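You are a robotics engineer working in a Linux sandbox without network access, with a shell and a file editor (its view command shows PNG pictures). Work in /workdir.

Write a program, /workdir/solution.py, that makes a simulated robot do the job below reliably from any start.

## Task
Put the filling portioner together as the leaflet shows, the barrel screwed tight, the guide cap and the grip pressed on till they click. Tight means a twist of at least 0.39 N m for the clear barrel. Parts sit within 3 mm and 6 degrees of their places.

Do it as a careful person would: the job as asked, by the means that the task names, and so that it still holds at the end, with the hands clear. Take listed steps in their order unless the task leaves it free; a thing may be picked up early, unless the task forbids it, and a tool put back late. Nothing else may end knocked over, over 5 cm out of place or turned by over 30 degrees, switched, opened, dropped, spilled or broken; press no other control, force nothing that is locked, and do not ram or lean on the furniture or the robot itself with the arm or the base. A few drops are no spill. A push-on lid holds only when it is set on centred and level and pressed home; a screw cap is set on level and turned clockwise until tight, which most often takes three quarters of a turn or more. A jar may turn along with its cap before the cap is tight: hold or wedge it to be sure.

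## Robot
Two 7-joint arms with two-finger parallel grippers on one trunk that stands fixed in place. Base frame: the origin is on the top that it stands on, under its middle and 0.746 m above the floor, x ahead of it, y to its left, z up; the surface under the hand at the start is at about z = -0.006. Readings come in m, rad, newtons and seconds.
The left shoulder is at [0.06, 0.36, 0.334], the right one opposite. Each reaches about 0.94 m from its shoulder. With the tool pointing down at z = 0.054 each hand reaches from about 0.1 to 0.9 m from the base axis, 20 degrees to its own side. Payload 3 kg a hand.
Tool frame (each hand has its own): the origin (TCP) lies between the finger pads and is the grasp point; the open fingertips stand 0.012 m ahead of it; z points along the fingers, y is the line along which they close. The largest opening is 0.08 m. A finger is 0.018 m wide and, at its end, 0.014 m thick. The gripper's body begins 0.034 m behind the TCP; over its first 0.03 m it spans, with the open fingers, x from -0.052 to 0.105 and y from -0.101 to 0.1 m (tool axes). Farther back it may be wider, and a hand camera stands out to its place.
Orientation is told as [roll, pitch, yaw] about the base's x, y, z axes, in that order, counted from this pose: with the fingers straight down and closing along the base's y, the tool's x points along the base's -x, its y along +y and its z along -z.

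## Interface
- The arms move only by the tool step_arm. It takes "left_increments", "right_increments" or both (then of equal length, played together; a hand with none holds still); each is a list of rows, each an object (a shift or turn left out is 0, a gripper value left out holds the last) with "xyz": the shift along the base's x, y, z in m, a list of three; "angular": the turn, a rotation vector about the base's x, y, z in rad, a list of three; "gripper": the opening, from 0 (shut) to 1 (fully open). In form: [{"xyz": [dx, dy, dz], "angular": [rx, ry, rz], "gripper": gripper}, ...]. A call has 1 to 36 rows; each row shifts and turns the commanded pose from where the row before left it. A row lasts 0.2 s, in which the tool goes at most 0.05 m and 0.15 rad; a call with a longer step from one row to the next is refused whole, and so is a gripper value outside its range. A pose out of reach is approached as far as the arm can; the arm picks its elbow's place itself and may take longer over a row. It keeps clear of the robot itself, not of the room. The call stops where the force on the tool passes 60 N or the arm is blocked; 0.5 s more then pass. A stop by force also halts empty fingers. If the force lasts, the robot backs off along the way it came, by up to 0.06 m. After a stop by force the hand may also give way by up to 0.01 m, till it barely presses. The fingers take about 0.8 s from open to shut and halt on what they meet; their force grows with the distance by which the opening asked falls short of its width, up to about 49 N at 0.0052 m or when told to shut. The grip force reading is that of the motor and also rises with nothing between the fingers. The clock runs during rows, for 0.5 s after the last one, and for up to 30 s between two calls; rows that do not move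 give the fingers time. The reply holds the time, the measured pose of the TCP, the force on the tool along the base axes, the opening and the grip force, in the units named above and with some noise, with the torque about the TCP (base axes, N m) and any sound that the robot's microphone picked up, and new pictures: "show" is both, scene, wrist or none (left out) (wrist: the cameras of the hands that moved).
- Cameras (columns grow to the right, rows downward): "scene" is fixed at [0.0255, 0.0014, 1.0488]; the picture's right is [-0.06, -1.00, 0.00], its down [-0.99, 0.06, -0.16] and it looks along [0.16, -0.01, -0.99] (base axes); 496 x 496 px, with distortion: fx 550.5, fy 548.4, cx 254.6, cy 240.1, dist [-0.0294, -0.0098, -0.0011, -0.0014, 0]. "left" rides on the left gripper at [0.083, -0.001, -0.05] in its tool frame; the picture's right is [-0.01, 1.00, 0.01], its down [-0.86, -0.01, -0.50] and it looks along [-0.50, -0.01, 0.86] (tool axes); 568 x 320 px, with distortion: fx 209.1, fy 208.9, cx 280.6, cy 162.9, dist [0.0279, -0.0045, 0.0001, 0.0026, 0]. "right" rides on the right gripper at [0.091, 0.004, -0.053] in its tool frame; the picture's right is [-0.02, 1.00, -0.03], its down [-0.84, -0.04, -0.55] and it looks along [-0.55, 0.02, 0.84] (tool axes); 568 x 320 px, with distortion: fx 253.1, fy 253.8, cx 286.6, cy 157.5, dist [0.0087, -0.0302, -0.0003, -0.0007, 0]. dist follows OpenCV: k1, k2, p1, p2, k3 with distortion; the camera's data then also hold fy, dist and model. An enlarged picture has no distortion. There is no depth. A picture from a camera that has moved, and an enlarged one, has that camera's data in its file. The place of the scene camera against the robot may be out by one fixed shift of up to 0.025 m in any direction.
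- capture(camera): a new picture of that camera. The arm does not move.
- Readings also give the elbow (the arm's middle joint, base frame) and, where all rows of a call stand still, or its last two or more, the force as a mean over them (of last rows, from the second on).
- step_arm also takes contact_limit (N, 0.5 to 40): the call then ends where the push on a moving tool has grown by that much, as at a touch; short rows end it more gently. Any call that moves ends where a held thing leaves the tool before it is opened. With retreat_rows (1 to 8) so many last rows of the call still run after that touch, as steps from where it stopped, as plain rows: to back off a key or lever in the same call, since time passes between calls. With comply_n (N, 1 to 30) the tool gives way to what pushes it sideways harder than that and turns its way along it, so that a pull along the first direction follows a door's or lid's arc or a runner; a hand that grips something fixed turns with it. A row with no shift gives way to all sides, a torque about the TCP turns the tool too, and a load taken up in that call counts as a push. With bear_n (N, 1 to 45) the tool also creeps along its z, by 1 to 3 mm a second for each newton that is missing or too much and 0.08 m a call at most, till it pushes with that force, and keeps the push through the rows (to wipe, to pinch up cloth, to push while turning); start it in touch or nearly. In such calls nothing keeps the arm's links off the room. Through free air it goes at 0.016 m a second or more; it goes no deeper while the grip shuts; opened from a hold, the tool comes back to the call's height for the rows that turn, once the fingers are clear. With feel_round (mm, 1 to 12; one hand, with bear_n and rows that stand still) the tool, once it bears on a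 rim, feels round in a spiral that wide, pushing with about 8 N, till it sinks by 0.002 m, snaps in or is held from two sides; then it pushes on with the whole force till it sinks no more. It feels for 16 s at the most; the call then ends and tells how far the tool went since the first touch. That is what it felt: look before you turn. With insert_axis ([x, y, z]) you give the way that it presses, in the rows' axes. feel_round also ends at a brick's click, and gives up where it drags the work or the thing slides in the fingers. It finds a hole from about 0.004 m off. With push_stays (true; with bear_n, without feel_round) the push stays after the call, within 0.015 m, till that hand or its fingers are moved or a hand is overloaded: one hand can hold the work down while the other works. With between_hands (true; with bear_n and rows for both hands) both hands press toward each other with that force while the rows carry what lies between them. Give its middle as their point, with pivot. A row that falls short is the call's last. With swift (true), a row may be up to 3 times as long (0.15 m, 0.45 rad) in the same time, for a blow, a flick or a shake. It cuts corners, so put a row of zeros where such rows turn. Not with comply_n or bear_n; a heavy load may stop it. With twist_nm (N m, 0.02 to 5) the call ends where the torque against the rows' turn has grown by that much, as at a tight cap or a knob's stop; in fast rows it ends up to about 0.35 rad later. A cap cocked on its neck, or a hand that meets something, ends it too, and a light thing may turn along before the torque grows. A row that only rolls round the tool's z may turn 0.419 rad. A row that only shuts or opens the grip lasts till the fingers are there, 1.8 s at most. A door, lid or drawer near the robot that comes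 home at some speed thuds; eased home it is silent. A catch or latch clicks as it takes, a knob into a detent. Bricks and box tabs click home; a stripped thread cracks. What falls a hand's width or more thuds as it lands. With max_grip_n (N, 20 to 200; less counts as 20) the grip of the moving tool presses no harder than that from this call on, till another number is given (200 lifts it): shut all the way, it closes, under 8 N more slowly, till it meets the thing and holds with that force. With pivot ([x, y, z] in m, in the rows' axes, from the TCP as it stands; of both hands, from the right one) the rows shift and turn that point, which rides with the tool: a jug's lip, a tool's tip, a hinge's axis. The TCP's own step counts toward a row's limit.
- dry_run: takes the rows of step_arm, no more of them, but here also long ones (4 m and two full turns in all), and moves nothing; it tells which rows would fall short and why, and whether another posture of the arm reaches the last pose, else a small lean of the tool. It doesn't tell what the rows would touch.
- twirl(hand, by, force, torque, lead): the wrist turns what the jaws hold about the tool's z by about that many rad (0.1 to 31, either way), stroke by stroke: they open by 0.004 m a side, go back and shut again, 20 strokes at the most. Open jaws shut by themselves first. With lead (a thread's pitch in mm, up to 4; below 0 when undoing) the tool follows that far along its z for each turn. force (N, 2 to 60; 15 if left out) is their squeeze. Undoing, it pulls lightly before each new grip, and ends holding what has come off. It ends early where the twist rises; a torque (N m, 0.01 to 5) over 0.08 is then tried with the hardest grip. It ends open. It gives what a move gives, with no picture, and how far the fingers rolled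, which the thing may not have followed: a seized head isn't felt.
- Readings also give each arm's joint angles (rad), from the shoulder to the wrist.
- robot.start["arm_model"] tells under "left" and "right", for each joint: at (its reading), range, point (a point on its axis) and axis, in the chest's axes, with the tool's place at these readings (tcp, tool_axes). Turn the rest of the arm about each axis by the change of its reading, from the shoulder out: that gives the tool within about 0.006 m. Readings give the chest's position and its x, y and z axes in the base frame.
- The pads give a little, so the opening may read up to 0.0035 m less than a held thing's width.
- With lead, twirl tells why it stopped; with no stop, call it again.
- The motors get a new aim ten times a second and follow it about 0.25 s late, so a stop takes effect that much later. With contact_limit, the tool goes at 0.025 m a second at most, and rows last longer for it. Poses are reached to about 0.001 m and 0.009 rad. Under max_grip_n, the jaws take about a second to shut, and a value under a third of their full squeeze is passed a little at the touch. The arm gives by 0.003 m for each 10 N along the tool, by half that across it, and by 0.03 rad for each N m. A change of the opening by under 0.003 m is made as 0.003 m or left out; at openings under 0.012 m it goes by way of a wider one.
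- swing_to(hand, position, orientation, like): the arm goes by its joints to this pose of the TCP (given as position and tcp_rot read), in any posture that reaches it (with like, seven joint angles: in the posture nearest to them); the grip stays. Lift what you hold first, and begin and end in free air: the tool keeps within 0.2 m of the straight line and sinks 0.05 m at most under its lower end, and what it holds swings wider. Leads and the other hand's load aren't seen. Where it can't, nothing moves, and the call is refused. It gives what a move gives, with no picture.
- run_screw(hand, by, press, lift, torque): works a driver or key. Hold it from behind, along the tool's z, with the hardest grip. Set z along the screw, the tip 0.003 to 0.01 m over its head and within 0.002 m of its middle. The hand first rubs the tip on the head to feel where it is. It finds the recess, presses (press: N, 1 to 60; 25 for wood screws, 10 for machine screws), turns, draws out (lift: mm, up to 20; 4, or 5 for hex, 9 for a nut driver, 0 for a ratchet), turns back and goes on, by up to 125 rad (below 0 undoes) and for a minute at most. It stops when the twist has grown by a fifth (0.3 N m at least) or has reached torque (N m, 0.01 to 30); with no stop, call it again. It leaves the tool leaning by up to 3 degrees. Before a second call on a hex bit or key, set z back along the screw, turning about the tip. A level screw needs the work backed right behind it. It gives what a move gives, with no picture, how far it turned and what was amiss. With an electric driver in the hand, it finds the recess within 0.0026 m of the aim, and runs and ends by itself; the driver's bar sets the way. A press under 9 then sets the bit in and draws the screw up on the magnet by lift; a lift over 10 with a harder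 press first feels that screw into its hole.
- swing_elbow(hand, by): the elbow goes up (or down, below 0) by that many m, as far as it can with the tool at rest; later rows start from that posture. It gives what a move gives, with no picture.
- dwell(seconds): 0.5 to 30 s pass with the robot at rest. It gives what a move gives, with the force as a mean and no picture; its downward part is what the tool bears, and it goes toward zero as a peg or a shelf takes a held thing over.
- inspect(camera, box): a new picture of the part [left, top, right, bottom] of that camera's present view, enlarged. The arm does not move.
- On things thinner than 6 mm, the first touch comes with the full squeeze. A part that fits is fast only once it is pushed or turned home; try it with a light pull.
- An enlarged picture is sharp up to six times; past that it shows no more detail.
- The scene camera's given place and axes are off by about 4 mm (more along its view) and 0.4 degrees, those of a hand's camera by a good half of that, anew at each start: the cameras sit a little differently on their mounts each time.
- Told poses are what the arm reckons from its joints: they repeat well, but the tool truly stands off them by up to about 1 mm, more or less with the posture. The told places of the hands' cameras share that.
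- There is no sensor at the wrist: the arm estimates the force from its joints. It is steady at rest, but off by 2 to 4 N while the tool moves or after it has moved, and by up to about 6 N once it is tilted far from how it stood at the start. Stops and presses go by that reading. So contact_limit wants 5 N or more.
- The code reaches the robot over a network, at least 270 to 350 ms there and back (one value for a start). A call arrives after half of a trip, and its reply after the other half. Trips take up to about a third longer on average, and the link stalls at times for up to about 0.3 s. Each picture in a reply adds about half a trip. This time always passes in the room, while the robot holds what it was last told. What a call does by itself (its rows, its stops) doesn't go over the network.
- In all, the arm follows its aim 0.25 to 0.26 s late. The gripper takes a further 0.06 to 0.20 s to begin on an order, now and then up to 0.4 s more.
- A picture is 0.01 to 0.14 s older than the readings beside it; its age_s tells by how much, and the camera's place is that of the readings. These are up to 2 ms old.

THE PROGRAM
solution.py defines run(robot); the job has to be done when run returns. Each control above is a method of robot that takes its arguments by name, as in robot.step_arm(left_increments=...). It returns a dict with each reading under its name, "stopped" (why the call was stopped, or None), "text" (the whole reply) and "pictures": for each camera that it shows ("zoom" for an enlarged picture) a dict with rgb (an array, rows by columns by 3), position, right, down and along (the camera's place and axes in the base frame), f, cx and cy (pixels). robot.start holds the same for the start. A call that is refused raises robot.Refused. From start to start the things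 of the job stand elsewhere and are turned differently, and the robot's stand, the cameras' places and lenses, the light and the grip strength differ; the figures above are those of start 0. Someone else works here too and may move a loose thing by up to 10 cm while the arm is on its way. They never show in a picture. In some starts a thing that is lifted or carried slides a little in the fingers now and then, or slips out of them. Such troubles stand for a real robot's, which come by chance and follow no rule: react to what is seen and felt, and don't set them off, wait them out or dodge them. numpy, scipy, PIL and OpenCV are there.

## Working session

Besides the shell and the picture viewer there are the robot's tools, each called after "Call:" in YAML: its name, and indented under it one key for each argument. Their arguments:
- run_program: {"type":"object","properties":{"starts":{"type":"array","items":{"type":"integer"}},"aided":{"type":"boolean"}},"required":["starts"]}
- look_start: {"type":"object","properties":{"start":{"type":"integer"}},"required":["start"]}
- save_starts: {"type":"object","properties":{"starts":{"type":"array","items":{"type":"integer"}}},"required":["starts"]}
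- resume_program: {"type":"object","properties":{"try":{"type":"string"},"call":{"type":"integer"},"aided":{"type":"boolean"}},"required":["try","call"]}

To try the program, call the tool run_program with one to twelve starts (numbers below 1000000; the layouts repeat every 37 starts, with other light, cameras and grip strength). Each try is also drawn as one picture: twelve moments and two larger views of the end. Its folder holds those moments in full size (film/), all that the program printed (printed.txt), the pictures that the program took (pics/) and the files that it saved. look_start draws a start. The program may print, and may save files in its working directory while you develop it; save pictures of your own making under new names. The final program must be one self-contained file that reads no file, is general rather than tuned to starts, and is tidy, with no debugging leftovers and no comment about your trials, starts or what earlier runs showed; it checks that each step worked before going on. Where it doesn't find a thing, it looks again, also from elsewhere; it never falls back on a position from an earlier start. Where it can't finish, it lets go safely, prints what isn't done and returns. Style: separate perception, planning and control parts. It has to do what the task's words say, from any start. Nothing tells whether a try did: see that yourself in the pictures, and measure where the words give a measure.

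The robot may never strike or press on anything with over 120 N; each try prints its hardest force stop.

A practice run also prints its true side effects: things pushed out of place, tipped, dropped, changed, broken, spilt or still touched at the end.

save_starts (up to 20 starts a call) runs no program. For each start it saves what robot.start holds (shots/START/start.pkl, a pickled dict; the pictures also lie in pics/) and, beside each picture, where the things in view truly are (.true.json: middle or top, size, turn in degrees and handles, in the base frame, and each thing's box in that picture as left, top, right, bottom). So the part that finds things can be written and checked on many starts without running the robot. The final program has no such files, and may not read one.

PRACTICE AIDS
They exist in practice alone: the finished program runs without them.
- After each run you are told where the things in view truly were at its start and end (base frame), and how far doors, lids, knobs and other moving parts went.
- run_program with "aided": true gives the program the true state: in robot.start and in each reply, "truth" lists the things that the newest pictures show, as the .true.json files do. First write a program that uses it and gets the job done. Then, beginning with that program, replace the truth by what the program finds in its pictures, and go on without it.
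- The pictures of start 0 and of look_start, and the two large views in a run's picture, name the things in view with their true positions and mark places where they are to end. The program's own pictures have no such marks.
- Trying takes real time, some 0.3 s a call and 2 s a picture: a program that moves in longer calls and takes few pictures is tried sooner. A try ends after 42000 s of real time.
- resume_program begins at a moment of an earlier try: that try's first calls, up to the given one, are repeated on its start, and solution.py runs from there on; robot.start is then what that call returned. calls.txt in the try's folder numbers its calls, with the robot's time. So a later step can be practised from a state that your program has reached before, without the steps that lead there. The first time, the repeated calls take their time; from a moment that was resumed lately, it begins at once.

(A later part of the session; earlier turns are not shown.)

View /workdir/runs/022_start31/film.png

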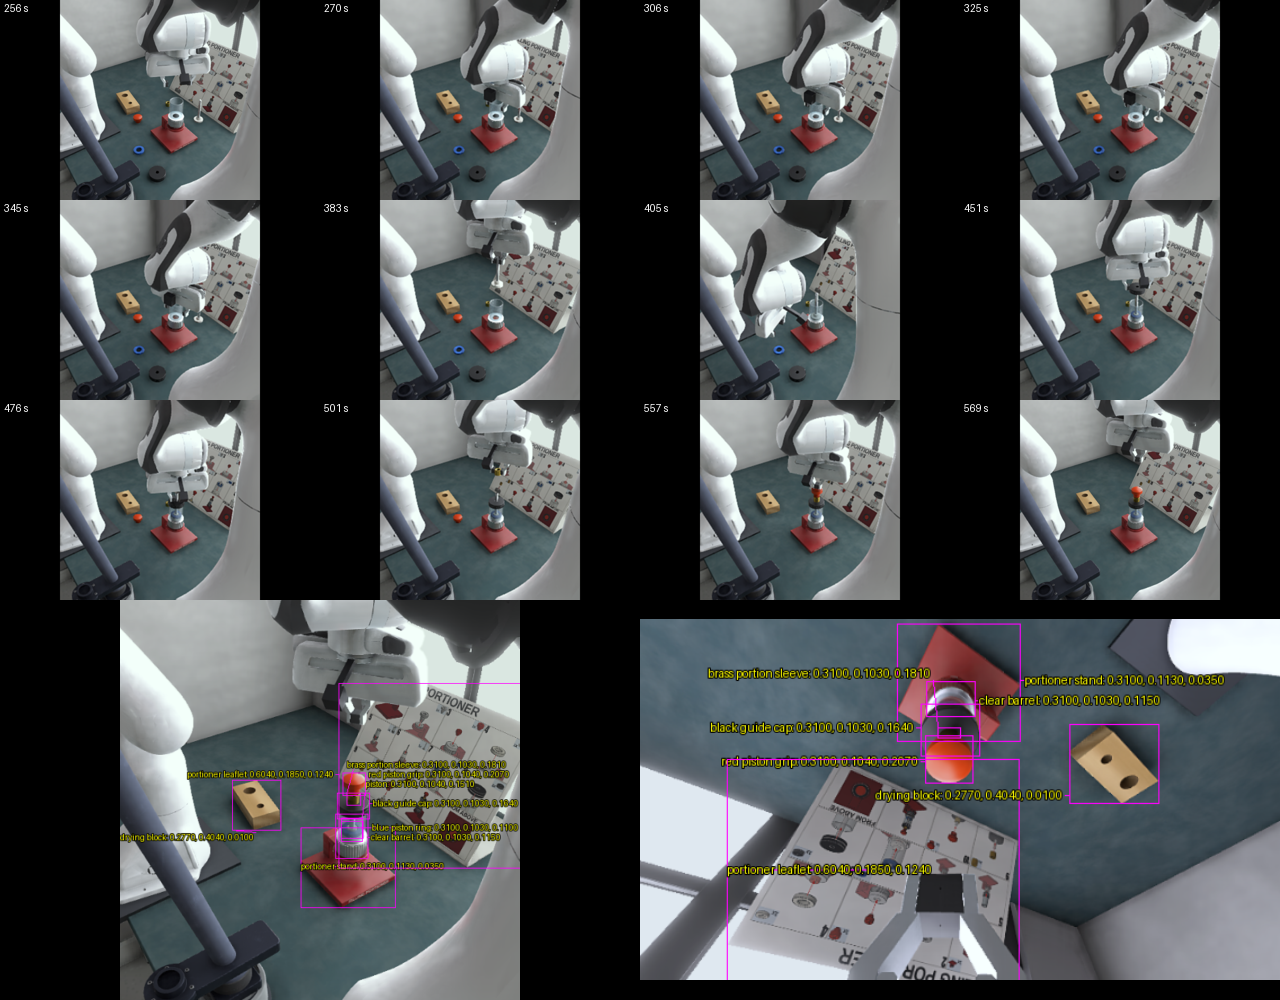

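```bash
cd /workdir
ls runs/018_start31/*.jpg runs/022_start31/*.jpg | tr '\n' ' '; ls runs/022_start31/pics | tr '\n' ' '; cat tmp/grid.py; cat dev/prof.py
```

```text
runs/018_start31/m040_steel_nozzle.jpg runs/018_start31/m042_steel_nozzle.jpg runs/018_start31/m047_held_steel_nozzle.jpg runs/018_start31/m048_stand.jpg runs/018_start31/m050_stand.jpg runs/018_start31/m060_red_valve.jpg runs/018_start31/m062_red_valve.jpg runs/018_start31/m067_held_red_valve.jpg runs/018_start31/m068_steel_nozzle.jpg runs/018_start31/m070_steel_nozzle.jpg runs/018_start31/m081_white_seal_ring.jpg runs/018_start31/m083_white_seal_ring.jpg runs/018_start31/m090_held_white_seal_ring.jpg runs/018_start31/m091_red_valve.jpg runs/018_start31/m093_red_valve.jpg runs/018_start31/m102_clear_barrel.jpg runs/018_start31/m104_clear_barrel.jpg runs/018_start31/m111_held_clear_barrel.jpg runs/018_start31/m119_clear_barrel.jpg runs/018_start31/m121_clear_barrel.jpg runs/018_start31/m126_held_clear_barrel.jpg runs/018_start31/m127_white_seal_ring.jpg runs/018_start31/m129_white_seal_ring.jpg runs/022_start31/m137_clear_barrel.jpg runs/022_start31/m139_clear_barrel.jpg runs/022_start31/m178_piston.jpg runs/022_start31/m180_piston.jpg runs/022_start31/m185_held_piston.jpg runs/022_start31/m186_clear_barrel.jpg runs/022_start31/m188_clear_barrel.jpg runs/022_start31/m197_blue_piston_ring.jpg runs/022_start31/m199_blue_piston_ring.jpg runs/022_start31/m205_held_blue_piston_ring.jpg runs/022_start31/m206_piston.jpg runs/022_start31/m208_piston.jpg runs/022_start31/m216_black_guide_cap.jpg runs/022_start31/m218_black_guide_cap.jpg runs/022_start31/m224_held_black_guide_cap.jpg runs/022_start31/m225_piston.jpg runs/022_start31/m227_piston.jpg runs/022_start31/m234_black_guide_cap.jpg runs/022_start31/m236_black_guide_cap.jpg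 runs/022_start31/m251_brass_portion_sleeve.jpg runs/022_start31/m253_brass_portion_sleeve.jpg runs/022_start31/m258_held_brass_portion_sleeve.jpg runs/022_start31/m259_black_guide_cap.jpg runs/022_start31/m261_black_guide_cap.jpg runs/022_start31/m269_red_piston_grip.jpg runs/022_start31/m271_red_piston_grip.jpg runs/022_start31/m276_held_red_piston_grip.jpg runs/022_start31/m277_brass_portion_sleeve.jpg runs/022_start31/m279_brass_portion_sleeve.jpg runs/022_start31/m287_red_piston_grip.jpg runs/022_start31/m289_red_piston_grip.jpg 165_zoom.json 165_zoom.png 168_zoom.json 168_zoom.png 170_zoom.json 170_zoom.png 215_zoom.json 215_zoom.png 217_zoom.json 217_zoom.png 223_zoom.json 223_zoom.png 224_zoom.json 224_zoom.png 226_zoom.json 226_zoom.png 231_zoom.json 231_zoom.png 236_zoom.json 236_zoom.png 238_zoom.json 238_zoom.png 244_zoom.json 244_zoom.png 245_zoom.json 245_zoom.png 247_zoom.json 247_zoom.png 253_zoom.json 253_zoom.png 256_zoom.json 256_zoom.png 258_zoom.json 258_zoom.png 264_zoom.json 264_zoom.png 265_zoom.json 265_zoom.png 268_zoom.json 268_zoom.png 273_zoom.json 273_zoom.png 275_zoom.json 275_zoom.png 277_zoom.json 277_zoom.png 290_zoom.json 290_zoom.png 293_zoom.json 293_zoom.png 295_zoom.json 295_zoom.png 301_zoom.json 301_zoom.png 302_zoom.json 302_zoom.png 304_zoom.json 304_zoom.png 309_zoom.json 309_zoom.png 312_zoom.json 312_zoom.png 314_zoom.json 314_zoom.png 320_zoom.json 320_zoom.png 321_zoom.json 321_zoom.png 323_zoom.json 323_zoom.png 328_zoom.json 328_zoom.png 331_zoom.json 331_zoom.png 333_zoom.json 333_zoom.png 347_zoom.json 347_zoom.png import sys
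from PIL import Image, ImageDraw
out=sys.argv[1]; cols=int(sys.argv[2]); sc=float(sys.argv[3]); fs=sys.argv[4:]
ims=[Image.open(f).convert('RGB') for f in fs]
ims=[i.resize((int(i.width*sc),int(i.height*sc)),Image.LANCZOS) for i in ims]
w=max(i.width for i in ims);h=max(i.height for i in ims)
rows=(len(ims)+cols-1)//cols
G=Image.new('RGB',(w*cols,h*rows))
d=ImageDraw.Draw(G)
for k,i in enumerate(ims):
    G.paste(i,(w*(k%cols),h*(k//cols))); d.text((w*(k%cols)+3,h*(k//cols)+3),fs[k].split('/')[-1][:-4],fill=(255,255,0))
G.save(out)
exec(open('/workdir/dev/lib.py').read())
M={
'nozzles':('steel nozzle',39,.040,dict(a=5,b=7,c=13,d=19,e=30,g=8.8,h=7.2,i=1.5,k=.5),'[(a,0),(b,0),(c,d),(c,e),(22.8-k,e),(22.8,e+k),(22.8,39-k),(22.8-k,39),(g,39),(h,39-i),(h,20)]'),
'valver':('red valve',18,.018,dict(a=3.5,b=6.5,c=5,d=8,e=16,f=9),'[(0,0),(a,0),(b,c),(b,d),(10.5,d),(10.5,e),(f,18),(0,18)]'),
'capb':('black guide cap',16,.014,dict(a=26.7,b=25.4,c=2,d=7,e=7.5,f=2,g=5.5,k=.6,m=.4,n=8.5,o=9.7),'[(a,0),(28.5,0),(28.5,n),(28,(n+o)/2),(28.5,o),(28.5,16-k),(28.5-k,16),(g+m,16),(g,16-m),(g,d+f),(e,d),(b,d),(b,c)]'),
'sleeveb':('brass portion sleeve',18,.018,dict(a=6.8,b=5.5,c=1.3,k=.5),'[(a,0),(11-k,0),(11,k),(11,18-k),(11-k,18),(a,18),(b,18-c),(b,c)]'),
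'gripr':('red piston grip',32,.025,dict(a=7,b=11,c=13,d=17,e=27,f=11,g=31,h=5.3,i=2),'[(a,0),(b,0),(b,c),(19,d),(19,e),(f,g),(0,32),(0,12),(h,12),(h,i)]'),
'pistonp':('piston',107,.1,dict(a=18.5,b=1.3,c=9,d=9.5,e=16,f=5,g=4,h=1.5,R=19.8),'[(0,0),(a,0),(R,b),(R,c),(d,c),(d,e),(f,e),(f,107-h),(g,107),(0,107)]'),
'ringw':('white seal ring',9.5,0,dict(a=11.3,k=.6,m=.6),'[(a+m,0),(22.2-k,0),(22.2,k),(22.2,9.5-k),(22.2-k,9.5),(a+m,9.5),(a,9.5-m),(a,m)]'),
'ringb':('blue piston ring',9,0,dict(a=10.5,k=1,m=1,R=20,H=9),'[(a+m,0),(R-k,0),(R,k),(R,H-k),(R-k,H),(a+m,H),(a,H-m),(a,m)]'),
'ringw':('white seal ring',9.5,0,dict(a=11.1,k=1.2,m=1.2,n=.3,o=.3),'[(a+m,0),(22.2-k,0),(22.2,k),(22.2,9.5-n),(22.2-n,9.5),(a+o,9.5),(a,9.5-o),(a,m)]'),
'nozzles':('steel nozzle',39,.040,dict(a=5,b=7.3,c=13,d=18,e=30,g=9,h=7.35,i=1.5,k=1,m=.3),'[(a,0),(b,0),(c,d),(c,e),(22.8-k,e),(22.8,e+k),(22.8,39-m),(22.8-m,39),(g,39),(h,39-i),(h,20)]'),
'barrelc':('clear barrel',100,0,dict(a=26,b=24,c=2,R=29.2,e=36,f=25,g=21,h=22,i=30,j=11,k=1,l=33,m=.5,n=2),'[(a,0),(R-k,0),(R,k),(R,e-k),(R-k,e),(f,e),(f,100-m),(f-m,100),(h,100),(g,100-n),(g,l),(j,l),(j,i),(b,i),(b,c)]'),
'standp':('portioner stand',84,0,dict(a=13.6,R=34,b=58,c=70,d=23.5,k=1.2,m=1.2),'[(a,b),(R,b),(R,c),(d,c),(d,84-k),(d-k,84),(a+m,84),(a,84-m)]'),
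}
class Warp(Body):
    def outward(self,P):
        P=np.array(P,float)
        if P.ndim==2 and len(P) and REF:
            ref=REF[0](); rz=np.c_[np.hypot(P[:,0],P[:,1]),P[:,2]]; off=rz[:,None]-ref.starts
            sh=((off*ref.runs).sum(-1)/(ref.runs**2).sum(1)).clip(0,1); j=np.linalg.norm(off-sh[...,None]*ref.runs,axis=-1).argmin(1)
            new=self.shape.starts[j]+sh[np.arange(len(P)),j][:,None]*self.shape.runs[j]
            P=np.c_[P[:,:2]*(new[:,0]/rz[:,0])[:,None],new[:,1]]
        return Body.outward(self,P)
REF=[]
S=json.load(open('/workdir/data/scales.json'))['14']
ims=[]
for tag in sys.argv[1:]:
    name,H,zg,par,expr=M[tag]; keys=list(par)
    mk=lambda x:Shape(name,eval(expr,dict(zip(keys,x))))
    sh=mk(list(par.values())); items=[]
    for suf in ['az','bz','prez','heldz','side0z','side1z']:
        f=f'/workdir/data/close14/{tag}_{suf}.pkl'
        if not glob.glob(f) or (tag=='ringb' and suf!='prez'): continue
        v,p=loadview(f); c=np.array(p['truth'][name]['centre']); R=np.eye(3)
        if 'side' in suf:
            sg=-1 if p['cam']=='left' else 1; R=tool_axes(-1.57*sg,-0.9)@TOOL_DOWN
        if tag=='barrelc':
            t=p['truth'][name]; print(suf,t['yaw'],t['tilt'])
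            R=turn(UP*np.radians(168))@turn([0,np.radians(94),0])
            if 'side' in suf: R=tool_axes(-1.57,-0.9)@tool_axes(np.radians(-12)).T@R
            if suf in('prez','heldz'): continue
        ray=unit(c-v.camera.p);B=np.c_[(*across(ray),ray)]
        def body(x,s,c=c,R=R,B=B): Rr=turn(R@[x[3],x[4],0])@R; return Warp(s,Pose(c+B@x[:3]-Rr[:,2]*H*MM/2*S,Rr),S)
        F=EdgeFitter(lambda x:[(v,[body(x,sh)],())],np.zeros(5),[.01,.01,.004]+[.1 if tag=='barrelc' else .01]*2).search([.008,.008,.006],[21,21,5]).refine()
        items.append((v,body,F.values,suf))
    n=len(keys)
    def scenes(x):
        s=mk(x[:n]); return [(v,[b(x[n+5*i:n+5*i+5],s)],()) for i,(v,b,_,_) in enumerate(items)]
    E=EdgeFitter(scenes,np.r_[list(par.values()),np.concatenate([i[2] for i in items])],[1.0]*n+[.003,.003,.003,.005,.005]*len(items))
    REF.append(lambda:mk(E.values[:n]))
    F=E.refine((.7,.7,.5,.5,.4,.3,.3,.2,.2,.15,.1,.1,.1))
    print(tag,' '.join(f'{k}={v:.2f}({e:.2f})' for k,v,e in zip(keys,F.values,F.errors)),round(F.support,2))
    REF.clear()
    o=[overlay(*s,size=420) for s,i in zip(scenes(F.values),items) if i[3]!='heldz']; ims+=o if tag in('barrelc','standp','ringw') else []
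sheet(ims,4)

ims=[]
for v,b,_ in scenes(F.values):
    im=cv2.resize(np.ascontiguousarray(v.rgb),None,fx=1.6,fy=1.6); B=Body(b[0].shape,Pose(b[0].pose.p,turn(UP*np.radians(-111))),S)
    for lo,hi in [((-65,-70,0),(65,70,10)),((-17,44,10),(17,66,76)),((-17,28,58),(17,44,70))]:
        C=np.array(list(itertools.product(*zip(lo,hi))))*MM; uv=(v.project(B.outward(C))*1.6).astype(int)
        for i in range(8):
            for j in (1,2,4):
                if i&j: cv2.line(im,tuple(uv[i]),tuple(uv[i-j]),(255,255,0),1)
    ims.append(im)
sheet(ims,2,'/workdir/tmp/b.png')
```

```bash
cd /workdir && R=runs/018_start31; python3 tmp/grid.py tmp/a.png 3 0.9 $R/m048* $R/m050*.jpg $R/m070*.jpg $R/m093*.jpg $R/m127*.jpg $R/m129*.jpg runs/022_start31/m188*.jpg runs/022_start31/m227*.jpg runs/022_start31/pics/253_zoom.png 2>&1 | tail -1; python3 tmp/grid.py tmp/a.png 3 0.9 $R/m048*.jpg $R/m050*.jpg $R/m070*.jpg $R/m093*.jpg $R/m127*.jpg $R/m129*.jpg runs/022_start31/m188*.jpg runs/022_start31/m227*.jpg runs/022_start31/pics/253_zoom.png
```

```text
PIL.UnidentifiedImageError: cannot identify image file 'runs/018_start31/m048_stand.pkl'
```

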